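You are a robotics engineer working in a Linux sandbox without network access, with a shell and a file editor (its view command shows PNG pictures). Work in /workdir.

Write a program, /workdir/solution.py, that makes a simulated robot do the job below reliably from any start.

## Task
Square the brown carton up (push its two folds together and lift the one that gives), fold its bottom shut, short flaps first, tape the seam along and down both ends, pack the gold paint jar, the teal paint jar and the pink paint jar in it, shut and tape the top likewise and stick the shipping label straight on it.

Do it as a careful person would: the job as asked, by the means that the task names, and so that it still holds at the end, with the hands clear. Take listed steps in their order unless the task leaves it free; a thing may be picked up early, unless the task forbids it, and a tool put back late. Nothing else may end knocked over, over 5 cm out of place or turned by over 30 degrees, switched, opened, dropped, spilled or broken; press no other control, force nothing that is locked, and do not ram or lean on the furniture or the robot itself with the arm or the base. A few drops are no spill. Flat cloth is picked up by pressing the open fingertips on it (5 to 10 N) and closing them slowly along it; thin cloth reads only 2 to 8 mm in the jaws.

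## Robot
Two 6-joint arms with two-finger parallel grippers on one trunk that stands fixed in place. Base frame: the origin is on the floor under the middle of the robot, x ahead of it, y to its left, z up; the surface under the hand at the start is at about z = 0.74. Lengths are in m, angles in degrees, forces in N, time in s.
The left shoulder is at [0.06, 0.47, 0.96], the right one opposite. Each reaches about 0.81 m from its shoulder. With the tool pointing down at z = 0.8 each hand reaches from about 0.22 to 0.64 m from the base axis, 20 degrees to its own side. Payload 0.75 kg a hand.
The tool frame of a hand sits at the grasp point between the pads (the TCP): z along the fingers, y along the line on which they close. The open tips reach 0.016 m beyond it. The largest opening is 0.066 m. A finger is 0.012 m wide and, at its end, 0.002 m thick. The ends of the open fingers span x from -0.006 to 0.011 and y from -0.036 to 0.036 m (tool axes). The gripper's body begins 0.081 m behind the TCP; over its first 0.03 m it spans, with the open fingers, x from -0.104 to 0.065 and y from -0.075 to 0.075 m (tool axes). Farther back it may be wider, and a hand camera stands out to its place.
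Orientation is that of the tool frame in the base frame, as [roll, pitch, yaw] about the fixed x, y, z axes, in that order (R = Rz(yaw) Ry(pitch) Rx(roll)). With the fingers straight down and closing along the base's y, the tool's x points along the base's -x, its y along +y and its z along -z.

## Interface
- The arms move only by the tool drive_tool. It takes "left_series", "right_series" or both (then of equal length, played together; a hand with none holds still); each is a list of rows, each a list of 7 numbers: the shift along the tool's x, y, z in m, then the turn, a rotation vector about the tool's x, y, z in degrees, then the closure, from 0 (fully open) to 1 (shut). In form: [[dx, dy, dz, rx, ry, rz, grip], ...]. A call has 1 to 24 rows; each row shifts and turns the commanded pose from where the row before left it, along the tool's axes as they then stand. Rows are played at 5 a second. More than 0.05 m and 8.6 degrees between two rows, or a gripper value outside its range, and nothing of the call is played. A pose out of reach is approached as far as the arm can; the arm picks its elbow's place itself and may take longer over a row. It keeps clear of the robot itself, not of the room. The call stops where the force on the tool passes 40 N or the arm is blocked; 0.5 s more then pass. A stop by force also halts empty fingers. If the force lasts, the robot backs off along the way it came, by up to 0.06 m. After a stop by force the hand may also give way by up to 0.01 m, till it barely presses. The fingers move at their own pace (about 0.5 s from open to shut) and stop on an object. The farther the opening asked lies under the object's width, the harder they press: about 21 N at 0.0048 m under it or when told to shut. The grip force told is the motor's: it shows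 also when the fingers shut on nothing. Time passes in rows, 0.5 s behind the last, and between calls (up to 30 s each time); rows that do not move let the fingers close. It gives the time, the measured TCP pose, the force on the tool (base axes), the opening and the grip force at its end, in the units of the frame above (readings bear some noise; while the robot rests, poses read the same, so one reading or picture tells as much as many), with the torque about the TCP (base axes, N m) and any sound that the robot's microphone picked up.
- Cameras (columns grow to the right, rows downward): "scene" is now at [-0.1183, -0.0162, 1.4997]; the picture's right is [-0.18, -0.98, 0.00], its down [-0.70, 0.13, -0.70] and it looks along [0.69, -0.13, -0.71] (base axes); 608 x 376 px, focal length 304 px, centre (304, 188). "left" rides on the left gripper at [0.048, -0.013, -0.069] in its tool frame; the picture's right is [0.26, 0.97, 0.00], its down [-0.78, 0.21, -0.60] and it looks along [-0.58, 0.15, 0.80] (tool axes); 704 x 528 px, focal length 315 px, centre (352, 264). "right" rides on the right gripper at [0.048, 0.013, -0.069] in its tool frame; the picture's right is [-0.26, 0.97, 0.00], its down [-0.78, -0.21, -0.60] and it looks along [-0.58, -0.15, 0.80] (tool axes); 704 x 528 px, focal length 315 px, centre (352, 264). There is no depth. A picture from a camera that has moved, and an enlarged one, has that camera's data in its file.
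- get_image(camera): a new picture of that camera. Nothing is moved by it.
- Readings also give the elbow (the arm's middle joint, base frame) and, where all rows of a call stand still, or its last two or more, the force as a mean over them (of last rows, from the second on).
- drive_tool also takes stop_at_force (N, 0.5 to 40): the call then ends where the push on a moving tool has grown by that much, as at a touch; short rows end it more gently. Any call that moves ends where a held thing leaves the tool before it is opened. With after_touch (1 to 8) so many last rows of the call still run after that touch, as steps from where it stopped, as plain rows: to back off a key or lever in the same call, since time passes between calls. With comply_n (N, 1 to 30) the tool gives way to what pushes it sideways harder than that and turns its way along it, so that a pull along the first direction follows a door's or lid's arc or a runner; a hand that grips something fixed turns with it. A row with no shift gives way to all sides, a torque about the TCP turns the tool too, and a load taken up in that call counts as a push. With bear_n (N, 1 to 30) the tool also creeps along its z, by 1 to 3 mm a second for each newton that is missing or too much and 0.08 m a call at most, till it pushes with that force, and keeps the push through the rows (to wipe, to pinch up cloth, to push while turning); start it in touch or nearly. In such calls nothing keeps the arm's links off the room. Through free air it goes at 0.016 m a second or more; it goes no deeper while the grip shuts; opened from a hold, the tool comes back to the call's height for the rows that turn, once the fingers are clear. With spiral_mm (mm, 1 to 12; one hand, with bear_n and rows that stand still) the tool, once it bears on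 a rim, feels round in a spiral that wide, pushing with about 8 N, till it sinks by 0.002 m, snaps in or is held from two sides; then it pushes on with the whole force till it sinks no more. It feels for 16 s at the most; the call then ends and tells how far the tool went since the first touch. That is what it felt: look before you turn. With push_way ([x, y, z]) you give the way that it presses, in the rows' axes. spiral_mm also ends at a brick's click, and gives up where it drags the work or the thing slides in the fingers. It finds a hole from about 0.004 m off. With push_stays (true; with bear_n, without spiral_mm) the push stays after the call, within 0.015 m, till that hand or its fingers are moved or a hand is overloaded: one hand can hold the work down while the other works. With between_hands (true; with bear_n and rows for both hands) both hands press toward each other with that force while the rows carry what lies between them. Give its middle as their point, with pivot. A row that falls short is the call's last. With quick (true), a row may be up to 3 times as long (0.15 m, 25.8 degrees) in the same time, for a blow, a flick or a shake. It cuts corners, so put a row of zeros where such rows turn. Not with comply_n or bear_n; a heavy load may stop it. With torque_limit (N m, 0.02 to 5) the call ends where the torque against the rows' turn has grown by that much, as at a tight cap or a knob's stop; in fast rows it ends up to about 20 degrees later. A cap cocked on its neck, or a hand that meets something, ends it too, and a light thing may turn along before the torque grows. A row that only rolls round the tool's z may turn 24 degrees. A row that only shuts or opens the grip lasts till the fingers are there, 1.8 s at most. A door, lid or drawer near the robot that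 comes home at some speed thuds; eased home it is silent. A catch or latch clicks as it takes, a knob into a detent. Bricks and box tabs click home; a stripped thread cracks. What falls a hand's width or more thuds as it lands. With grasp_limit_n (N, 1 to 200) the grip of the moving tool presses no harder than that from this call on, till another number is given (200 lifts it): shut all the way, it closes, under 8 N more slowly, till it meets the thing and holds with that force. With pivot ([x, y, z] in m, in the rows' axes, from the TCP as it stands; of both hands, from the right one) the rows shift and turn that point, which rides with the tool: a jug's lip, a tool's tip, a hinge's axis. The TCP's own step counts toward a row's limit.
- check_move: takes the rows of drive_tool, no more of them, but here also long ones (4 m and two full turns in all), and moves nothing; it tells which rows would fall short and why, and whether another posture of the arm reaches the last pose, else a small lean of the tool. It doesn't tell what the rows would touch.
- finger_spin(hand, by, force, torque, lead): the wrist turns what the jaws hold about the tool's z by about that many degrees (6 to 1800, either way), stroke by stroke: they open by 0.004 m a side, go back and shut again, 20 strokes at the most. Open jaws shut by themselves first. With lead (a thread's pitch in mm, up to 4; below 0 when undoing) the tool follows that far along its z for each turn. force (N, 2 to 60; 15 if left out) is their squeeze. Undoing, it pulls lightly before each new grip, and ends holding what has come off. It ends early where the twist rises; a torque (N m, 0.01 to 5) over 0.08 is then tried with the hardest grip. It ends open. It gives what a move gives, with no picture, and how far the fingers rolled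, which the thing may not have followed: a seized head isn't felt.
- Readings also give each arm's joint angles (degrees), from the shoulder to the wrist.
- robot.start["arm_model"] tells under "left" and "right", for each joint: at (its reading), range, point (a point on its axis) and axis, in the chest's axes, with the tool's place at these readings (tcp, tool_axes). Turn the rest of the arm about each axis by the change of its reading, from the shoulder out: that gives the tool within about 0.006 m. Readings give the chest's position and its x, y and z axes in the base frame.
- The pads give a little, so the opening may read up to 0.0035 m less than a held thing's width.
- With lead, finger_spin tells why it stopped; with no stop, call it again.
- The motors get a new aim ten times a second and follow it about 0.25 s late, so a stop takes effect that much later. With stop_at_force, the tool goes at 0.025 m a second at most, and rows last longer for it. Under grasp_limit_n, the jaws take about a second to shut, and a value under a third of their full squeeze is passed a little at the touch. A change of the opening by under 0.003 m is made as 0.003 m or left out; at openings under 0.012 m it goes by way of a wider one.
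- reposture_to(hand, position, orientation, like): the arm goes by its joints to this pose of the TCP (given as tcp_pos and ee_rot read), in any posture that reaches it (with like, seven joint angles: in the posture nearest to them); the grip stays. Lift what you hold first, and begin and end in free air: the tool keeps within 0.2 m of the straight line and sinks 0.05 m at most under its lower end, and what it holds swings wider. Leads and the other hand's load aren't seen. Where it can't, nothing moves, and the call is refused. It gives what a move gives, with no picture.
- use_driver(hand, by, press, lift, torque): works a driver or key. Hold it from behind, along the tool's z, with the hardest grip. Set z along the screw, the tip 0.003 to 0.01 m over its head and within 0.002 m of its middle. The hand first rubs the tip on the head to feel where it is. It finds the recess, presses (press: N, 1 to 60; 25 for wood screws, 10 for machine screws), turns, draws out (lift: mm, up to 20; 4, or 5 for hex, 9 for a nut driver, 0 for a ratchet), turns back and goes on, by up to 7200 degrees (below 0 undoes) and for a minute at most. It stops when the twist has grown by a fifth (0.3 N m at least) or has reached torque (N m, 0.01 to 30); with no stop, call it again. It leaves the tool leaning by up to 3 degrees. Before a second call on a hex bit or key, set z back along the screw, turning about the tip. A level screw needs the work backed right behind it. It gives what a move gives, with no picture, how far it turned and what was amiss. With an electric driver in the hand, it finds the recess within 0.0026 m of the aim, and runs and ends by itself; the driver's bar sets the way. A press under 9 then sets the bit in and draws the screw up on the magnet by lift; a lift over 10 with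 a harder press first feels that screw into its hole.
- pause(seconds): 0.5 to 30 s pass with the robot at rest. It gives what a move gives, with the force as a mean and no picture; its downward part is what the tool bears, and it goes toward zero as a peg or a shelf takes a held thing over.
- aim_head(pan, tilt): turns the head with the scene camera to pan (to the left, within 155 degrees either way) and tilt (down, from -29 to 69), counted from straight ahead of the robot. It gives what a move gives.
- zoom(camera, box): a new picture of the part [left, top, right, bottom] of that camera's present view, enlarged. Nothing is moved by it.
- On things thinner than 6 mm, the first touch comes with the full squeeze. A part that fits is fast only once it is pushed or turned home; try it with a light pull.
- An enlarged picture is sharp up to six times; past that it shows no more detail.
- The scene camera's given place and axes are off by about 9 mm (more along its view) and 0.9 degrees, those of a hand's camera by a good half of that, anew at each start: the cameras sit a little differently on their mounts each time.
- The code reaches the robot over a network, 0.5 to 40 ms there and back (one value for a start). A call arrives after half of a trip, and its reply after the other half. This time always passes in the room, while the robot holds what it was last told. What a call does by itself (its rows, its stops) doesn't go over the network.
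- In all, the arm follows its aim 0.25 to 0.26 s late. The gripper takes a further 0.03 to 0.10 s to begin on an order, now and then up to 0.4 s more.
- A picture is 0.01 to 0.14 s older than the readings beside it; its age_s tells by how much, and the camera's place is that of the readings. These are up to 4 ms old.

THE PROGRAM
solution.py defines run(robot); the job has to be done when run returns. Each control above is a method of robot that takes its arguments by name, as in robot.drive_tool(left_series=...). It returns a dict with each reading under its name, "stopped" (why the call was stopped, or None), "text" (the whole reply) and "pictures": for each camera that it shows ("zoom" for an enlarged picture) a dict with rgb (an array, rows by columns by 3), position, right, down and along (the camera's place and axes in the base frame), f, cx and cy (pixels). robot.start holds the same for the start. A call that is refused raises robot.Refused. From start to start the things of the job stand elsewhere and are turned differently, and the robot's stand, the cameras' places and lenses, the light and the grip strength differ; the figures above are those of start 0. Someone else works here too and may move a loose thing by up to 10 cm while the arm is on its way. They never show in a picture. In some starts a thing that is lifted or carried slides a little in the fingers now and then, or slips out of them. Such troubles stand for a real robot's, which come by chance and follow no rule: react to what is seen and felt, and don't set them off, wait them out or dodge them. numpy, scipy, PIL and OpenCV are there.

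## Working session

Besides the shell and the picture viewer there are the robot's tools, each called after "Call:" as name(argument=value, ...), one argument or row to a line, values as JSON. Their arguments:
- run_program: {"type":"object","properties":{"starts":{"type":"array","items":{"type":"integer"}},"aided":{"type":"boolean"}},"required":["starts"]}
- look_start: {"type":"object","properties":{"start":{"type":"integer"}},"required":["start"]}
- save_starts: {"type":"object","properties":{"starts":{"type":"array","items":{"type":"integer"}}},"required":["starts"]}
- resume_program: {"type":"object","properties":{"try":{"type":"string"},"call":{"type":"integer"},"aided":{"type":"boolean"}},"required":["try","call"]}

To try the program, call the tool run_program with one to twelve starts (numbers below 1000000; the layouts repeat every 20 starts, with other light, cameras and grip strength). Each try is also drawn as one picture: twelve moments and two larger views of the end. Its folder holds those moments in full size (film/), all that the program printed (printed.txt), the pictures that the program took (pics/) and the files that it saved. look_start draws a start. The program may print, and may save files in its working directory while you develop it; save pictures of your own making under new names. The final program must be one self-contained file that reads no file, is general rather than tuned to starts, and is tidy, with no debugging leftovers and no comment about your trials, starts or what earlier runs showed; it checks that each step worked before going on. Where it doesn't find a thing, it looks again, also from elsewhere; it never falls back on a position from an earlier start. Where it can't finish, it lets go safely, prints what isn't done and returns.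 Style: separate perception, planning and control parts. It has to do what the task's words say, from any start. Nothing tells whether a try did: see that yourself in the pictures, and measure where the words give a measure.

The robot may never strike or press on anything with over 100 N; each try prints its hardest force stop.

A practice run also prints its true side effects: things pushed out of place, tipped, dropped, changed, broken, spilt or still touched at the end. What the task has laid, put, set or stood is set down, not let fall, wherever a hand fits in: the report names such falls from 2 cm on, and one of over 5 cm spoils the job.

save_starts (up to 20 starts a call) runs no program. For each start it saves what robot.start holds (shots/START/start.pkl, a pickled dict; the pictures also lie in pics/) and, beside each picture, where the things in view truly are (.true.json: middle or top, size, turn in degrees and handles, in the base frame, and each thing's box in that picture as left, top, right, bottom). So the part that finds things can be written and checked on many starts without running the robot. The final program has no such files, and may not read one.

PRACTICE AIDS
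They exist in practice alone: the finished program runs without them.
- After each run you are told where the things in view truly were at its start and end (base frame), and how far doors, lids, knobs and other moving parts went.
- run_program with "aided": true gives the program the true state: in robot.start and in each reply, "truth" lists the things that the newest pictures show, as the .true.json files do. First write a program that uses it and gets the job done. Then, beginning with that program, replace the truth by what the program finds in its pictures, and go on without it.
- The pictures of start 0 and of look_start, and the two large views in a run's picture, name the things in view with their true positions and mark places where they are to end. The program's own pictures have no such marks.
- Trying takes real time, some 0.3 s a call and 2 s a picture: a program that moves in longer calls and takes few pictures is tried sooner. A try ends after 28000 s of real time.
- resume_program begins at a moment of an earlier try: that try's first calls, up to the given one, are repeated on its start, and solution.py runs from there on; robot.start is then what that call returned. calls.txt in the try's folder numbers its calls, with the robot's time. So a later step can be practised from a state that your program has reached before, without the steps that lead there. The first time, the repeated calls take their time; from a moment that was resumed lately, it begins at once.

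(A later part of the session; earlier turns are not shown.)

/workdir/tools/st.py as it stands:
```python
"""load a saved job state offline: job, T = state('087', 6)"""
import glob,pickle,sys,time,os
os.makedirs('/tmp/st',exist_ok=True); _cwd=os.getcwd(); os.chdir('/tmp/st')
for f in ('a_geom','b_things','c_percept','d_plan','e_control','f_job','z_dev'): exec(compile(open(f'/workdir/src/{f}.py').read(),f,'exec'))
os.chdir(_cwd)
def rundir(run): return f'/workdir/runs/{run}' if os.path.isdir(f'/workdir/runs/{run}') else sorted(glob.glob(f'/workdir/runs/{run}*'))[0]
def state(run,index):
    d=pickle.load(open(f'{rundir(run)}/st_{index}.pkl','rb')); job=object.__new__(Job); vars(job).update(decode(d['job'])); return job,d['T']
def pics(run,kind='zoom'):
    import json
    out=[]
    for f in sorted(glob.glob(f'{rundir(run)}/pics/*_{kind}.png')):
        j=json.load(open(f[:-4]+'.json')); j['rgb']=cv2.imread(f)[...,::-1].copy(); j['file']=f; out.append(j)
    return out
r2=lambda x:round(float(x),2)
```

```bash
cd /workdir && cat src/f_job.py
```

```text
# =====================================================================================================
# The job
# =====================================================================================================

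ATTEMPTS = 3


def seen(thing, name):
    if thing is None:
        raise Trouble(f"the {name} is not to be seen")
    return thing


def require(condition, complaint):
    if not condition:
        raise Trouble(complaint)


class Job:
    """Each step begins and ends with the arms parked, looks before it acts and checks what came of it."""

    def __init__(self, robot):
        self.arms, self.eyes = Arms(robot), Eyes(robot)
        self.carton = Carton(0.35, -0.1, roll=LYING, skew=FLAT_SKEW)
        self.jars, self.packed = {}, []
        self.gun = self.gun_home = self.jar_home = self.label = self.overview = self.bend = None
        self.furniture, self.table_edge, self.along = [], 0.0, 0.0

    def steps(self):
        return [("look over the table", self.survey),
                *((f"move the {colour} jar aside", self.clear_jar, colour) for colour in JARS),
                ("slide the flat carton within reach", self.slide_flat),
                ("open the carton", self.open_carton),
                ("stand the carton up", self.stand_up),
                ("square the carton", self.set_square),
                ("fold the bottom's short flaps", self.fold_shorts),
                ("shut and tape the bottom", self.shut_and_tape),
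                ("tip the carton on its side", self.tip_over),
                ("stand the carton on its bottom", self.stand_up),
                *((f"pack the {colour} jar", self.pack_jar, colour) for colour in JARS),
                ("set the carton for taping", self.set_square),
                ("fold the top's short flaps", self.fold_shorts),
                ("shut and tape the top", self.shut_and_tape),
                ("stick the label on", self.stick_label)]

    # ----- looking ------------------------------------------------------------------------------------

    def room(self, *more):
        jars = [part for colour, jar in self.jars.items() if colour not in self.packed for part in placed(jar, JAR)]
        shape = self.furniture + placed(self.label, FEEDER) + placed(self.gun, GUN) + jars + list(more)
        return Room(shape, self.table_edge)

    def see_carton(self, *others):
        """Finds the carton, in the state that it should be in or in one of the others."""
        found = self.eyes.find(lambda view: find_carton(view, self.carton, *others), 0.27, self.carton.p)
        self.carton = seen(found, "carton")
        return self.carton

    def carton_stayed(self):
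        """With the hands over it."""
        view = self.eyes.close_up(self.carton.p, 0.27)
        now, _ = fit_carton(view, view.evidence("brown"), self.carton)
        require(norm(now.p - self.carton.p) < 0.015 and abs(now.heading - self.carton.heading) < 6, "the carton was moved")

    def see_jar(self, colour):
        near = self.jars[colour].p if colour in self.jars else None
        self.jars[colour] = seen(self.eyes.find(lambda view: find_jar(view, colour), 0.16, near), f"{colour} jar")
        return self.jars[colour].p

    def see_gun(self):
        self.gun = seen(self.eyes.find(find_gun, 0.25, self.gun and self.gun.p), "tape gun")
        return self.gun

    def see_grip(self):
        tool = self.arms.pose("right")
        view = self.eyes.close_up(tool @ SWUNG_GRIP.inverse() @ (-0.1, 0.03, 0), 0.17)
        return seen(find_grip(view, tool), "tape gun in the hand")

    def see_label(self):
        found = self.eyes.find(lambda view: find_label(view, FEEDER_TOP), 0.14, self.label and self.label.p)
        self.label = seen(found, "label")
        return self.label

    def survey(self):
        self.arms.park()
        ahead = self.eyes.calibrate()
        self.overview = self.eyes.wide(30, 55)
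        self.table_edge = find_table_edge(ahead)
        leaflet = find_leaflet(ahead)
        self.furniture = cloths(self.overview) + (placed(leaflet, LEAFLET_BULK) if leaflet else [])
        for colour in JARS:
            if (jar := find_jar(ahead, colour)) is not None:
                self.jars[colour] = jar
        self.label, self.gun = find_label(ahead, FEEDER_TOP), find_gun(ahead)
        self.see_label()
        self.gun_home = self.see_gun()

    # ----- the jars -----------------------------------------------------------------------------------

    def take_jar(self, colour, grip, later):
        """Takes the jar by its lid; grip gives the hand's pose for a jar's foot and a height above it."""
        arms, foot = self.arms, self.jars[colour].p
        arms.approach(OPEN, left=[grip(foot, 0.1), grip(foot, 0), *later])
        arms.move(left=grip(foot, 0.04))
        arms.settle("left")
        jar = find_jar(self.eyes.from_hand("left"), colour, foot)
        require(jar is not None and norm(jar.p - foot) < 0.025, "the jar was moved")
        foot = foot + 0.7 * (jar.p - foot)
        arms.move(left=[grip(foot, 0.03), grip(foot, 0), SHUT, SHUT], step=0.015)
        arms.hold("left", "jar")
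        self.jar_home = grip(foot, 0)
        return foot

    def clear_jar(self, colour):
        foot = self.see_jar(colour)
        if foot[1] > 0.3:
            return
        spot = seen(plan_parking(self.room(), lambda point: bare_table(self.overview, point), foot), "free place for a jar")
        tilt = tilt_for("left", foot, spot)

        def grip(place, up):
            return jar_grip(place, bearing("left", place), tilt, up)

        foot = self.take_jar(colour, grip, [grip(spot, 0)])
        self.arms.move(left=[grip(foot, 0.085), grip(spot, 0.085)])
        self.jars[colour] = Pose(spot)
        self.set_jar_down(grip(spot, 0))
        self.arms.park("left")

    def set_jar_down(self, grip):
        self.arms.move(left=grip.shifted(0, 0, 0.02))
        self.arms.move(left=[grip.shifted(0, 0, -0.003), OPEN, OPEN, grip.shifted(0, 0, 0.05)], step=0.01)

    def pack_jar(self, colour):
        carton, foot, berth = self.see_carton(), self.see_jar(colour), BERTHS[len(self.packed)]
        entry, end = berth[:2]
        azimuth = plan_jar_azimuth(self.room(), carton, berth, foot)

        def grip(place, up):
            return jar_grip(place, azimuth, berth[3], up)

        way = [grip(foot, 0.19), in_berth(carton, berth, entry, 0.19)]
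        self.take_jar(colour, grip, way)
        self.arms.move(left=way)
        self.arms.settle("left")
        self.carton_stayed()
        self.arms.move(left=in_berth(carton, berth, entry, 0.035), step=0.02)
        self.arms.move(left=[in_berth(carton, berth, spot, 0.011) for spot in (entry, end)], step=0.006)
        self.arms.move(left=[in_berth(carton, berth, end, -0.002), closure(0.058)], step=0.004)
        self.arms.move(left=[in_berth(carton, berth, spot, up) for spot, up in ((end, 0.036), (entry, 0.056), (entry, 0.16))],
                       step=0.015)
        self.packed.append(colour)
        self.arms.park("left")

    # ----- squaring the carton up ---------------------------------------------------------------------

    def clamp_folds(self, floor, stances):
        """Puts the shut fingers against both folds. Gives, for each hand, the carton's floor as that hand feels it."""
        arms = self.arms

        def beside(z, floors):
            return both(lambda hand: beside_fold(floors[hand], hand, 0.018, z[hand] if isinstance(z, dict) else z, stances))

        floors = both(lambda hand: floor)
        arms.approach(SHUT, **both(lambda hand: [beside(z, floors)[hand] for z in (0.07, 0)]))
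        self.carton_stayed()
        arms.move(**beside(0.022, floors))
        arms.settle(*HANDS)
        arms.move(**beside(0.012, floors))
        arms.feel(0.035, left=-UP, right=-UP)
        floors = both(lambda hand: floor.shifted(0, 0, arms.tip(hand)[2] - TABLE))
        arms.move(**beside({"left": 0.0005, "right": 0.0065}, floors), step=0.005)
        arms.feel(0.04, together=True, **both(lambda hand: -SIDE[hand] * floor.R[:, 1]))
        return both(lambda hand: floors[hand] @ Pose(
            (0, (floor.inverse() @ arms.tip(hand))[1] - fold_y(hand) - SIDE[hand] * 0.0013, 0)))

    def slide_flat(self):
        flat, room = self.see_carton(), self.room()
        goal, self.along = plan_opening(room, flat)
        if goal is flat:
            return
        stances, along = plan_sliding(room, flat, goal)
        self.clamp_folds(flat.floor @ Pose((along, 0, 0)), stances)
        held = both(lambda hand: flat.floor.inverse() @ self.arms.want(hand).shifted(0, 0, 0.001))
        self.carton = goal
        self.arms.move(**both(lambda hand: [step.floor @ held[hand] for step in turning(flat, goal)]), step=0.012, swing=3)
        self.arms.move(**both(lambda hand: [goal.floor @ held[hand].shifted(0, SIDE[hand] * 0.02, up) for up in (0, 0.04)]))
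        self.arms.park()

    def prise(self, floor, height, force):
        """Pushes the right fold at that height and lifts it. Gives the height and the push with which it gave, or None."""
        arms, z, push = self.arms, height, 0.01

        def span():
            return norm(arms.tip("left") - arms.tip("right"))

        for _ in range(4):
            arms.move(right=[on_arc(floor, 0, y, z=z + up) for y, up in ((-0.012, 0.004), (-0.012, 0), (0.006, 0))], step=0.005)
            miss = (floor.inverse() @ arms.tip("right"))[2] - height
            if abs(miss) < 0.0005:
                break
            z -= 0.7 * miss
        while True:
            arms.move(right=on_arc(floor, 0, push, z=z + 0.015), step=0.004)
            missing = force + arms.force("right") @ floor.R[:, 1]
            if missing < 2 or push > 0.04:
                break
            push += np.clip(missing / 2000, 0.002, 0.006)
        flat = span()
        arms.move(right=[on_arc(floor, 14, push - 0.001, z=z), on_arc(floor, 23, push - 0.006, z=z)], step=0.008)
        if flat - span() > 0.003:
            return z, push
        arms.move(right=[on_arc(floor, 14, push - 0.006, z=z), on_arc(floor, 4, 0.004, z=z)], step=0.008)
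        return None

    def open_carton(self):
        arms, flat = self.arms, self.see_carton()
        floors = self.clamp_folds(flat.floor @ Pose((self.along, 0, 0)), OPENING_STANCES)
        arms.move(left=beside_fold(floors["left"], "left", 0, -0.0005))
        tries = (self.prise(floors["right"], height, force) for height, force in
                 ((0.007, 22), (0.0083, 22), (0.0058, 22), (0.0075, 28), (0.009, 28), (0.006, 28)))
        z, push = seen(next(filter(None, tries), None), "fold that gives")

        def right(*points):
            return [on_arc(floors["right"], *point, z=z) for point in points]

        def left(*points):
            return [raising(floors["left"], *point) for point in points]

        arms.move(right=right((32, push / 2), (45, 0.007), (58, 0.005, 0.002), (66, 0.003, 0.003), (80, 0.002, 0.003)), step=0.008)
        arms.move(left=left((80, 0.015), (80, 0.035), (80, 0.06)), step=0.006)
        arms.move(left=left((92, 0.06), (104, 0.06), (115, 0.06), (104, 0.045), (92, 0.02), (80, 0)),
                  right=right(*((angle, 0.002, 0.004) for angle in (92, 104, 115, 104, 92, 80))), step=0.008)
        arms.move(right=right((66, 0.002, 0.003), (58, 0, 0.002), (50, -0.004), (50, -0.03)), step=0.008)
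        arms.move(left=beside_fold(floors["left"], "left", 0.025, 0.02))
        arms.park()
        self.carton = flat.skewed(LEANING_SKEW)
        require(abs(self.see_carton().skew) < 50, "the carton fell flat again")

    def stand_up(self):
        arms, lying = self.arms, self.see_carton()
        standing = plan_standing(self.room(), lying)
        way_to, way_round = standing_up(lying, standing)
        arms.approach(OPEN, left=way_to + way_round)
        arms.move(left=way_to[1])
        arms.settle("left")
        self.carton_stayed()
        arms.move(left=[way_to[2], SHUT, SHUT, *way_round[:2]], step=0.01, swing=5)
        arms.hold("left", "carton")
        arms.move(left=way_round[2:], step=0.012, swing=5)
        arms.feel(0.05, left=-UP)
        arms.move(left=[OPEN, OPEN, arms.want("left").shifted(0, 0, 0.055)], step=0.012)
        arms.park("left")
        self.carton = standing
        self.see_carton()

    def set_square(self):
        """Holds the standing carton by its short flaps, bends out what skew it has and carries it to where it is taped."""
        arms, carton, room = self.arms, self.see_carton(), self.room()
        goal = plan_taping(room, carton.but(skew=0.0) if carton.may_shear else carton)
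        way = turning(carton, goal, 4)
        if carton.may_shear and abs(carton.skew) > 4:
            self.bend = OVERBENT_SKEW if self.bend is None else self.bend - carton.skew / 1.35
            overbent = plan_overbending(room, carton, self.bend)
            way = turning(carton, overbent) + turning(overbent, goal)

        def held(hand):
            return [by_short_flap(step, hand, 10).shifted(0, 0, 0.004) for step in way] + [by_short_flap(goal, hand, 7)]

        arms.approach(OPEN, **both(lambda hand: [by_short_flap(carton, hand, 7, 0.06, 10), *held(hand)]))
        arms.move(**both(lambda hand: by_short_flap(carton, hand, 7, 0.045, 10)))
        arms.settle(*HANDS)
        self.carton_stayed()
        arms.move(**both(lambda hand: [by_short_flap(carton, hand, 7, 0, 10), SHUT, SHUT]), step=0.01)
        for hand in HANDS:
            arms.hold(hand, "carton")
        arms.move(**both(held), step=0.012, swing=4)
        arms.move(**both(lambda hand: [OPEN, OPEN, by_short_flap(goal, hand, 7, 0.06, 10)]), step=0.012)
        arms.park()
        self.carton = goal
        require(abs(self.see_carton().skew) < 5.5, "the carton is not square")

    def tip_over(self):
        """A quarter turn between the open fingertips."""
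        arms, first = self.arms, self.see_carton()
        last, slopes = plan_hug(self.room(), first)
        gaps = both(lambda hand: 0.0)

        def hugging(*points):
            return both(lambda hand: [hug(carton, hand, slopes[hand], gaps[hand] + gap, lift) for carton, gap, lift in points])

        way = [(step, -0.004, 0.022) for step in turning(first, last)]
        arms.approach(OPEN, **hugging((first, 0.04, 0.08), *way))
        arms.move(**hugging((first, 0.04, 0), (first, 0.018, 0)))
        arms.settle(*HANDS)
        self.carton_stayed()
        inward = both(lambda hand: SIDE[hand] * first.pose.R[:, 0])
        arms.feel(0.04, together=True, **inward)
        gaps = both(lambda hand: (hugging((first, 0, 0))[hand][0].p - arms.want(hand).p) @ inward[hand])
        arms.move(**hugging((first, -0.004, 0)))
        arms.move(**hugging(*way, (last, -0.004, 0.008)), step=0.02, swing=7, between_hands=True, bear_n=12)
        arms.move(**hugging((last, 0.05, 0.008)), step=0.008)
        arms.move(**hugging((last, 0.06, 0.1)))
        arms.park()
        self.carton = last
        self.see_carton()

    # ----- shutting and taping ------------------------------------------------------------------------

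    def fold_shorts(self):
        """Pushes both short flaps in, then breaks their creases by pinching each against its wall."""
        arms, carton = self.arms, self.see_carton()

        def pushing(*points):
            return both(lambda hand: [push_short(carton, hand, *point) for point in points])

        def pinching(*points):
            return both(lambda hand: [astride(carton, hand, *point) if isinstance(point, tuple) else point for point in points])

        arms.approach(closure(PUSHING_GAP), **pushing((-15, 0.06), (115,)))
        arms.move(**pushing((-15, 0.04)))
        arms.settle(*HANDS)
        self.carton_stayed()
        arms.move(**pushing(*((angle,) for angle in (-15, 0, 15, 30, 45, 60, 75, 90, 103, 116, 90, 60)), (45, 0.03)), step=0.008)
        self.carton = carton.but(flaps=(60, 0))
        arms.move(**pinching((-0.02, 0.065), OPEN, (-0.01, 0.055)), step=0.015)
        arms.move(**pinching((-0.012, 0.01), (-0.016, -0.025), closure(0.04), (-0.008, -0.025), closure(0.025), (-0.004, -0.025),
                             SHUT, SHUT), step=0.008)
        pinched = all(0.004 < arms.opening(hand) < 0.011 for hand in HANDS)
        arms.move(**pinching(closure(0.03), (-0.01, -0.025), OPEN, (-0.016, -0.025), (-0.016, 0.09)), step=0.008)
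        arms.park()
        self.carton = carton.but(flaps=SHORTS_IN)
        require(pinched, "a short flap was not pinched")

    def fold_longs(self, carton):
        """Both hands fold the long flaps to a roof; the left one, its jaws astride the ridge, presses that flat and holds it."""
        arms, angles = self.arms, (-18, 0, 12, 24, 36, 48, 58)
        left = [push_long(carton, "left", angle + np.interp(angle, (0, 24), (0, 8))) for angle in angles]
        right = [push_long(carton, "right", angle) for angle in angles]
        arms.approach({"left": OPEN, "right": closure(HOLDING_GAP)}, left=[left[0].shifted(0.06 * UP), *left, on_seam(carton, 0, 0)],
                      right=[right[0].shifted(0.06 * UP), *right])
        arms.move(left=left[0].shifted(0.04 * UP), right=right[0].shifted(0.04 * UP))
        arms.settle(*HANDS)
        self.carton_stayed()
        arms.move(left=left, right=right, step=0.007)
        arms.move(left=[on_seam(carton, -0.004, 0.024), on_seam(carton, -0.002, 0.012)], step=0.006, swing=4)
        arms.move(right=right[-1] @ Pose((0, 0, -0.07)), step=0.012)
        arms.move(left=(on_seam(carton, 0, -0.014), closure(HOLDING_GAP)), step=0.006)
        arms.park("right")
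        self.carton = carton.but(flaps=FLAPS_SHUT)
        return self.see_carton()

    def take_gun(self):
        arms = self.arms
        down, rise, spin = gun_pickup(self.see_gun())
        arms.approach(OPEN, right=[down[0].shifted(0, 0, 0.04), *down, *rise])
        arms.move(right=down[0].toward(down[1], 0.15))
        arms.settle("right")
        arms.move(right=[down[1], SHUT, SHUT], step=0.015)
        arms.hold("right", "tape gun")
        arms.move(right=rise, step=0.015)
        arms.move(right=spin, step=0.025, swing=7)

    def return_gun(self):
        arms = self.arms
        down, rise, spin = gun_pickup(self.gun_home, askew=10)
        way = spin[::-1] + [rise[-1], down[1].shifted(0, 0, 0.07)]
        arms.glide(right=[posture_for("right", way + [down[1]])])
        arms.move(right=way[1:], step=0.025, swing=7)
        arms.move(right=down[1].shifted(0, 0, 0.002), step=0.008)
        arms.move(right=[OPEN, OPEN, down[0], down[0].shifted(0, 0, 0.05)], step=0.015)
        self.gun = self.gun_home

    def lay_tape(self, carton):
        """Rolls the tape up the far wall, along the seam and down the near wall. It rips audibly wherever it takes hold."""
        arms, grip = self.arms, SWUNG_GRIP

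        def roll(*points, step=0.005):
            heard = len(arms.sounds)
            arms.move(right=[roller_at(carton, *point) @ grip for point in points], step=step, swing=3)
            return "rip" in arms.sounds[heard:]

        arms.glide(right=[posture_for("right", [roller_at(carton, *point) @ grip for point in TAPE_ROUTE])])
        roll((0.165, 0.035, -20), step=0.02)
        grip = self.see_grip()
        roll((0.165, 0.035, -25), (0.15, -0.032, -25), step=0.02)
        along = next((u for u in (0.118, 0.11, 0.104, 0.098, 0.092, 0.086, 0.08) if roll((u, -0.032, -25))), None)
        require(along is not None, "the tape did not stick to the far wall")
        roll((along - 0.002, -0.042, -25))
        roll((along - 0.002, -0.015, -25))
        roll((along - 0.002, 0.003, -25))
        roll((0.13, 0.005, -25), (0.13, 0.035, -20), (0.112, 0.04, -5), (0.106, 0.04, 8), step=0.01)
        grip = self.see_grip()
        roll((0.102, 0.03, 8), (0.102, -0.004, 8))
        roll((0.045, -0.004, 8))
        arms.move(left=[arms.want("left").shifted(0, 0, 0.03), SHUT, beside_seam(carton, -0.04, 0.08, 0.04),
                        beside_seam(carton, 0, 0.08, 0.025)], step=0.015)
        roll((-0.03, -0.004, 8))
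        arms.move(left=[beside_seam(carton, 0, 0.05, z) for z in (0.02, -0.01)], step=0.006)
        roll((-0.095, -0.004, 8))
        roll((-0.1, 0.025, 8), (-0.12, 0.028, 25), (-0.138, 0.025, 50), (-0.135, 0.015, 68), step=0.008)
        self.see_grip()
        roll((-0.125, -0.004, 68), step=0.008)
        presses = [(u, z, lean, (lean - 70) * 0.002) for u, z, lean in
                   ((-0.105, 0, 70), (-0.095, 0.006, 72), (-0.085, 0.012, 74), (-0.075, 0.018, 76), (-0.068, 0.022, 77))]
        press = next(filter(roll, presses), presses[-1])
        roll((press[0], press[1] - 0.02, *press[2:]))
        roll((-0.13, 0, 68), (-0.15, 0.04, 40), (-0.16, 0.06, 15), step=0.01)
        roll((-0.1, 0.1, 0), (0.06, 0.12, -10), step=0.02)
        arms.move(left=beside_seam(carton, 0, 0.06, 0.03))

    def shut_and_tape(self):
        carton = self.fold_longs(self.see_carton(*(self.carton.but(flaps=flaps) for flaps in (SHORTS_IN, HALF_SHUT)
                                                   if flaps != self.carton.flaps)))
        self.take_gun()
        self.lay_tape(carton)
        self.arms.park("left")
        self.return_gun()
        self.arms.park("right")
        carton = self.see_carton()
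        if carton.is_tube:
            self.carton = lying_after(carton)

    # ----- the label ----------------------------------------------------------------------------------

    def take_label(self, label, tilt, azimuth):
        """Feels for the feeder's top and front, then pinches the end that juts out. Gives what the arm's reading is off by."""
        arms, off = self.arms, np.zeros(3)

        def grip(**offsets):
            return label_grip(label.shifted(off), tilt, azimuth=azimuth, **offsets)

        arms.approach(SHUT, left=[grip(along=0.03, up=0.06), grip(), grip(along=-0.11, up=0.05)])
        arms.move(left=grip(along=0.03, up=0.025))
        arms.settle("left")
        arms.feel(0.055, left=-UP)
        off += UP * (arms.tip("left")[2] - FEEDER_TOP - 0.007)
        arms.move(left=[grip(along=0.03, up=0.015), grip(along=-0.045, up=0.015), closure(0.035), grip(along=-0.045)], step=0.015)
        arms.settle("left")
        arms.move(left=grip(along=0.004), step=0.008)
        arms.feel(0.045, left=label.R[:, 0])
        off += label.R[:, 0] * ((arms.pose("left").p - grip().p) @ label.R[:, 0] - 0.0195)
        arms.move(left=[grip(along=0.003), SHUT, SHUT], step=0.008)
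        arms.move(left=[grip(along=-back, up=up) for back, up in
                        ((0, 0.008), (0.01, 0.015), (0.03, 0.02), (0.06, 0.03), (0.11, 0.05))], step=0.005)
        arms.move(left=grip(along=-0.11, up=0.11))
        return off

    def stick_label(self):
        arms, carton, label = self.arms, self.see_carton(), self.see_label()
        (tilt, azimuth), _ = plan_label(Room(self.furniture + [carton.shape.reshape(-1, 3)], self.table_edge), label)
        place = label_place(carton)
        held = place @ Pose(self.take_label(label, tilt, azimuth) @ label.R)

        def grip(lean, **offsets):
            return label_grip(held, lean, azimuth=azimuth, **offsets)

        laying = [grip(20 - 80 * up, along=along, up=up) for along, up in
                  ((0.018, 0.1), (0.017, 0.06), (0.015, 0.05), (0.011, 0.04), (0.007, 0.028), (0.004, 0.015), (0.003, 0.008))]
        arms.glide(left=[posture_for("left", laying)])
        arms.settle("left")
        arms.move(left=laying[1:], step=0.005)
        far_half = placed(place @ Pose((0.03, 0, 0)), [LABEL[0] * 0.4])
        require(filled(self.eyes.close_up(place.p, 0.14), "card", far_half) < 0.5, "the label is not in the hand")
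        arms.approach(SHUT, right=[on_label(place, 0.035, 0, 0.05)])
        arms.move(right=on_label(place, 0.035, 0, 0.015))
        arms.move(right=on_label(place, 0.035, 0, -0.006), step=0.005)
        arms.move(left=[closure(0.012), grip(20, along=-0.012, up=0.01), grip(20, along=-0.04, up=0.014)], step=0.005)
        arms.move(left=grip(20, along=-0.08, up=0.05))
        arms.park("left")
        for spot in ((0, 0), (-0.04, 0)):
            arms.move(right=[arms.want("right").shifted(0, 0, 0.02), on_label(place, *spot, 0.014), on_label(place, *spot, -0.006)], step=0.008)
        arms.move(right=arms.want("right").shifted(0, 0, 0.04))
        arms.park("right")
        stuck = find_label(self.eyes.close_up(place.p, 0.14), place.p[2], (place.yaw,), place.p)
        require(stuck is not None and abs(wrap(stuck.yaw - place.yaw, 180)) < 10, "the label is not straight on the carton")

    # ----- the whole ----------------------------------------------------------------------------------

    def let_go(self):
        """Puts back a jar or the tape gun, leaves anything else where it is, and parks the arms."""
        arms = self.arms
        arms.relax()
        if arms.holds("right") == "tape gun":
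            arms.move(right=arms.want("right").shifted(unit(arms.want("right").p - self.carton.p) * 0.03 + 0.08 * UP), step=0.015)
        if arms.holds("left") == "jar":
            height = max(arms.want("left").p[2], self.jar_home.p[2] + 0.19)
            arms.move(left=[Pose((*pose.p[:2], height), pose.R) for pose in (arms.want("left"), self.jar_home)])
            self.set_jar_down(self.jar_home)
        free = [hand for hand in HANDS if arms.holds(hand) != "tape gun"]
        arms.move(**{hand: [closure(min(FULL_OPENING, arms.opening(hand) + 0.008))] * 2 + [arms.want(hand) @ Pose((0, 0, -0.04))]
                     for hand in free}, step=0.012)
        arms.park(*free)
        if arms.holds("right"):
            self.return_gun()
            arms.park("right")

    def succeeds(self, name, step, *arguments):
        try:
            step(*arguments)
            return True
        except (Trouble, self.arms.robot.Refused) as trouble:
            print(f"Trying to {name}: {trouble}.")
            return False

    def attempt(self, *step):
        for _ in range(ATTEMPTS):
            if self.succeeds(*step):
                return True
            if not any(self.succeeds("let go", self.let_go) for _ in range(ATTEMPTS)):
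                break
        return False


def run(robot):
    job = Job(robot)
    steps = job.steps()
    while steps and job.attempt(*steps[0]):
        del steps[0]
    print("Not done: " + ", ".join(name for name, *_ in steps) + "." if steps else "The carton is packed, taped and labelled.")
```

```bash
cd /workdir && cat src/e_control.py; cat tools/b.sh tools/study.py tools/lay.py
```

```text
# =====================================================================================================
# Control
# =====================================================================================================

OPEN, SHUT = 0.0, 1.0
MOST_ROWS = 24
EASING = (0.015, 0.006, 0.002)
FEELING_STEP = 0.0022
WIDTHS = {"jar": (0.036, 0.056), "tape gun": (0.017, 0.03), "carton": (0.0012, 0.012)}


class Trouble(Exception):
    """A step did not work."""


def closure(opening):
    return 1 - opening / FULL_OPENING


def both(way):
    return {hand: way(hand) for hand in HANDS}


class Arm:
    """Turns wanted poses into rows. Each joint is led by its friction and its sag, so that it gets there."""

    def __init__(self, hand, pose, joints):
        self.hand, self.grip, self.trim, self.holds = hand, OPEN, np.zeros(6), None
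        self.restart(pose, joints)

    def restart(self, pose, joints):
        self.want = self.sent = pose
        self.joints, self.way = joints_near(self.hand, pose, joints), np.zeros(6)

    def led(self):
        """What to ask for so that the tool comes to rest at the wanted pose."""
        out = norm((self.want @ (0, 0, -0.1) - shoulder(self.hand))[:2])
        friction = vec(0.14, 0.12 + 2.1 * out, 0.46, 0.18, 0.25, 0.2)
        sag = vec(0, 3.35 * out - 0.27, 0.42, 0, 0, 0)
        return tool_at(self.hand, self.joints + self.way * friction - sag - self.trim)

    def row_to(self, pose, grip):
        joints = joints_near(self.hand, pose, self.joints)
        self.way = np.clip(self.way + wrap(joints - self.joints) / 0.15, -1, 1)
        self.want, self.joints, self.grip = pose, joints, grip
        self.holds = self.holds if grip == SHUT else None
        step = self.sent.inverse() @ self.led()
        shift, rotation = step.p, turn_of(step.R)
        share = min(1, 0.049 / max(norm(shift), 1e-9), 8.5 / max(norm(rotation), 1e-9))
        self.sent = self.sent @ Pose(share * shift, turn(share * rotation))
        return [float(x) for x in (*(share * shift), *(share * rotation), grip)]

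    def learn_trim(self, measured):
        joints = joints_near(self.hand, measured, self.joints)
        self.trim = np.clip(self.trim + 0.55 * wrap(joints - self.joints), -2.5, 2.5)
        self.joints = joints


class Arms:
    """Moves the hands through poses in the base frame."""

    def __init__(self, robot):
        self.robot, self.reading, self.sounds = robot, robot.start, []
        self.arms = both(lambda hand: Arm(hand, self.pose(hand), self.joints(hand)))

    def call(self, name, **arguments):
        self.reading = getattr(self.robot, name)(**arguments)
        for line in self.reading["text"].splitlines():
            if line.startswith("heard:"):
                self.sounds += line[6:].replace(",", " ").split()

    def pose(self, hand):
        R = Rotation.from_euler("xyz", self.reading[hand + "_ee_rot"], degrees=True).as_matrix()
        return Pose(self.reading[hand + "_tcp_pos"], R)

    def joints(self, hand):
        return np.delete(self.reading[hand + "_joint angles"], 2)

    def tip(self, hand):
        return self.pose(hand) @ FINGERTIP

    def want(self, hand):
        return self.arms[hand].want

    def lag(self, hand):
        """What the hand is short of the wanted place; it grows with the push on what the hand touches."""
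        return self.want(hand).p - self.pose(hand).p

    def force(self, hand):
        return vec(*self.reading[hand + "_ft_force"])

    def opening(self, hand):
        return self.reading[hand + "_width"]

    def hold(self, hand, thing):
        """Checks that the thing is in the shut hand, now and after each call till the hand is opened."""
        least, most = WIDTHS[thing]
        self.arms[hand].holds = thing if least < self.opening(hand) < most else None
        if not self.holds(hand):
            raise Trouble(f"the {thing} is not in the hand")

    def holds(self, hand):
        return self.arms[hand].holds

    def relax(self):
        """Takes the pressure off whatever the hands touch."""
        for hand, arm in self.arms.items():
            arm.want = self.pose(hand).shifted(0, 0, 0.002)
        self.move(**both(self.want))

    def play(self, rows, **arguments):
        """Plays rows of a pose and a closure for each hand that moves; a call that ends early is taken up again."""
        breaks = 0
        while rows:
            series = {hand + "_series": [self.arms[hand].row_to(*row[hand]) for row in rows[:MOST_ROWS]] for hand in rows[0]}
            self.call("drive_tool", **series, **arguments)
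            stopped, short = self.reading["stopped"], re.search("out of reach.*", self.reading["text"])
            for hand in rows[0]:
                arm = self.arms[hand]
                if stopped or short:
                    arm.restart(self.pose(hand), self.joints(hand))
                if short:
                    arm.sent = arm.led()
                arm.joints = joints_near(hand, arm.want, self.joints(hand))
                if arm.holds:
                    self.hold(hand, arm.holds)
            if stopped and "left the tool" not in stopped:
                raise Trouble("a hand met something")
            breaks += bool(short)
            if breaks > 3:
                raise Trouble("a hand could not reach its place")
            row = re.search(r"row (\d+)", stopped or (short[0] if short else ""))
            rows = rows[min(int(row[1]), max(len(rows) - 1, 1)) if row else MOST_ROWS:]

    def move(self, step=0.03, swing=6.0, **arguments):
        """left, right: a pose, a closure, a pair of them or a list of such entries; both lists are played together."""
        paths = {hand: arguments.pop(hand) for hand in HANDS if hand in arguments}
        paths = {hand: path if isinstance(path, list) else [path] for hand, path in paths.items()}
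        now = {hand: (self.want(hand), self.arms[hand].grip) for hand in paths}
        rows, last = [], max(map(len, paths.values())) - 1
        for index in range(last + 1):
            goal, count, size = {}, 1, 0
            for hand, path in paths.items():
                entry, (pose, grip) = path[min(index, len(path) - 1)], now[hand]
                goal[hand] = entry if isinstance(entry, tuple) else (entry, grip) if isinstance(entry, Pose) else (pose, entry)
                way = pose.inverse() @ goal[hand][0]
                shift, angle = norm(way.p), norm(turn_of(way.R))
                needed = max(shift / step, angle / swing, wrist_travel(hand, pose, goal[hand][0]) / 9)
                count, size = max(count, int(np.ceil(needed - 1e-6))), max(size, shift + 0.003 * angle)
            shares = [(k + 1) / count for k in range(count)]
            if index == last:
                shares[-1:] = [1 - left / size for left in EASING if left < 0.7 * size / count] + [1]
            rows += [{hand: (now[hand][0].toward(pose, share), grip) for hand, (pose, grip) in goal.items()}
                     for share in shares]
            now = goal
        self.play(rows, **arguments)

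    def glide(self, pace=1.0, **ways):
        """left, right: lists of joints, between which each joint turns evenly."""
        rows, now = [], {hand: self.arms[hand].joints for hand in ways}
        for leg in zip(*ways.values()):
            goal = dict(zip(ways, leg))
            count = max(rows_between(hand, now[hand], goal[hand], pace) for hand in ways)
            shares = [(k + 1) / count for k in range(count)]
            rows += [{hand: (tool_at(hand, now[hand] + share * (goal[hand] - now[hand])), self.arms[hand].grip)
                      for hand in ways} for share in shares]
            now = goal
        self.play(rows)

    def park(self, *hands):
        """Takes the hands up and out to the sides, and there brings the robot's own aim into step with ours."""
        hands = hands or HANDS
        for hand in hands:
            self.arms[hand].trim = np.zeros(6)
        self.glide(**{hand: way_out(hand, self.arms[hand].joints) for hand in hands})
        for hand in hands:
            pose, joints = self.want(hand), self.arms[hand].joints
            self.call("reposture_to", hand=hand, position=pose.p.tolist(), like=np.insert(joints, 2, 0).tolist(),
                      orientation=Rotation.from_matrix(pose.R).as_euler("xyz", degrees=True).tolist())
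            self.arms[hand].restart(pose, joints)

    def approach(self, grip, **paths):
        """From the sides to the first pose of each path, in a posture from which the rest can be played."""
        for hand in paths:
            self.arms[hand].grip = grip[hand] if isinstance(grip, dict) else grip
        self.glide(**{hand: way_in(hand, path) for hand, path in paths.items()})

    def settle(self, *hands):
        """In free air: takes out most of what is left between the wanted and the read pose."""
        off = [hand for hand in hands if norm(self.lag(hand)) > 0.004]
        for hand in off:
            self.arms[hand].learn_trim(self.pose(hand))
        if off:
            self.move(**{hand: self.want(hand) for hand in off})

    def feel(self, reach, together=False, **ways):
        """Moves each hand on along its way till it is held back; if together, all go on till all are.

        A stretched arm shows the touch by its lag and a folded one by the force, which has less friction in it upward.
        """
        least = dict.fromkeys(ways, np.inf)
        for _ in range(int(reach / FEELING_STEP) + 1):
            least = {hand: min(least[hand], self.lag(hand) @ way) for hand, way in ways.items()}
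            free = [hand for hand, way in ways.items()
                    if self.lag(hand) @ way < max(least[hand], -0.001) + 0.0038 and -self.force(hand) @ way < 25 - 10 * abs(way[2])]
            if not free:
                return
            self.move(**{hand: self.want(hand).shifted(FEELING_STEP * ways[hand]) for hand in (ways if together else free)})
        raise Trouble("a hand felt nothing where it should")
#!/bin/bash
# b.sh STOP [RESUME run-dir index] : development build ; b.sh final : the clean program
cd /workdir
for f in a_geom b_things c_percept d_plan e_control f_job; do cat src/$f.py; [ $f != f_job ] && echo && echo; done > solution.py
if [ "$1" != final ]; then
  R=None; [ -n "$2" ] && D=runs/$2 && { [ -d $D ] || D=$(ls -d runs/$2* | head -1); } && R="'/workdir/$D/st_$3.pkl'" && grep "^=== $3 " $D/log.txt
  echo "STOP, RESUME, BLIND_END = ${1:-99}, $R, ${BLIND:-True}; ATTEMPTS = ${ATT:-3}" >> solution.py; cat src/z_dev.py >> solution.py; [ -f dev/patch.py ] && cat dev/patch.py >> solution.py
fi
python3 -m py_compile solution.py
exec(open('/workdir/tools/lay.py').read())
what=sys.argv[1]
for s in (map(int,sys.argv[2:]) if sys.argv[2:] else range(20)):
    t0=time.time(); L=layout(s); room=Room(L['fixed']+placed(L['gun'],GUN),L['edge']); flat=L['flat']; out=f"{s} {L['dx']},{L['dy']} flat {f3(flat)}"
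    if 'o' in what:
        goal,along=plan_opening(room,flat); sl=plan_sliding(room,flat,goal); lying=goal.skewed(LEANING_SKEW); st=plan_standing(room,lying)
        out+=f" slide {[ (int(a),b) for a,b in sl[0].values()]} {mm(sl[1])} {r2(sliding_strain(room,flat,goal,*sl))} | open {f3(goal)} {mm(along)} {r2(opening_strain(room,goal,along))} (reach {r2(reaching_strain(room,lying))}) | stand {f3(st)} {r2(standing_strain(room,lying,st))}"
    if 't' in what:
        t1=plan_taping(room,Carton(.37,-.05,25)); u=lying_after(t1); h1,slopes=plan_hug(room,u); h2=plan_standing(room,h1); t2=plan_taping(room,h2)
        shut=t2.but(flaps=FLAPS_SHUT); lg,ls=plan_label(Room(L['fixed'][:2]+L['fixed'][4:]+[shut.shape.reshape(-1,3)],L['edge']),L['label'])
        out+=f" | tape {f3(t1)} {r2(taping_strain(room,t1))} | hug {f3(h1)} {ii(list(slopes.values()))} {r2(hug_strain(room,u,h1,list(slopes.values())))}+{r2(reaching_strain(room,h1))} | stand {f3(h2)} {r2(standing_strain(room,h1,h2))} | tape {f3(t2)} {r2(taping_strain(room,t2))} | label {ii(lg)} {r2(ls)}"
    print(out,f'{time.time()-t0:.0f}s',flush=True)
exec(open('/workdir/tools/st.py').read())
import json
def layout(s):
    st=pickle.load(open(f'/workdir/shots/{s}/start.pkl','rb')); p=st['pictures']['scene']; V=View(p); V=View(p,grey=table_grey(V)); T={}
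    for f in glob.glob(f'/workdir/shots/{s}/pics/*.true.json'):
        for t in json.load(open(f))['things']: T[t['name']]=t
    dx,dy=np.round(np.array(T['purple t-shirt']['centre'][:2])-(.349,.253),2) if 'purple t-shirt' in T else (0,0)
    dx,dy={17:(.05,.15),19:(.05,0)}.get(s,(dx,dy))
    t=T['shipping label']; label=Pose(t['centre'],rz(t['yaw']+90))
    if 'carton leaflet' in T: t=T['carton leaflet']; leaf=on_table(*t['centre'][:2],t['yaw']+91.5)@Pose((-.079,0,0))
    else: leaf=on_table(.556+dx,-.28+dy)
    t=T['brown carton inside']; f=on_table(*t['top'][:2],t['yaw']+90)@(.042,-.075,0); flat=Carton(f[0],f[1],t['yaw']+90,LYING,FLAT_SKEW)
    gun=find_gun(V)
    if gun is None: gun=on_table(.55+dx,-.66+dy,5,.029)
    shirts=[np.array([(.276,.334,0),(.246,.199,0),(.409,.165,0),(.397,.361,0)])+(dx,dy,.79),block((.52+dx,.68+dx),(.19+dy,.35+dy),(.795,))]
    return dict(V=V,T=T,dx=float(dx),dy=float(dy),label=label,leaf=leaf,flat=flat,gun=gun,fixed=shirts+placed(label,FEEDER)+placed(leaf,LEAFLET_BULK),edge=.19+dx)
def terms(room,hand,poses):
    for P in poses:
        j=joints_for(hand,within_reach(hand,P)); B=arm_balls(hand,P,j); g=[room.gap(b[None]) for b in B]; k=int(np.argmin(g))
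        print(f"      {hand[0]} gap {g[k]*1000:.0f}@ball{k}{mm(B[k,:3])} str {stretch(hand,P):.3f} j{ii(j)}")
f3=lambda c:mm(c.place[:2])+f'{c.heading:.0f}'
```

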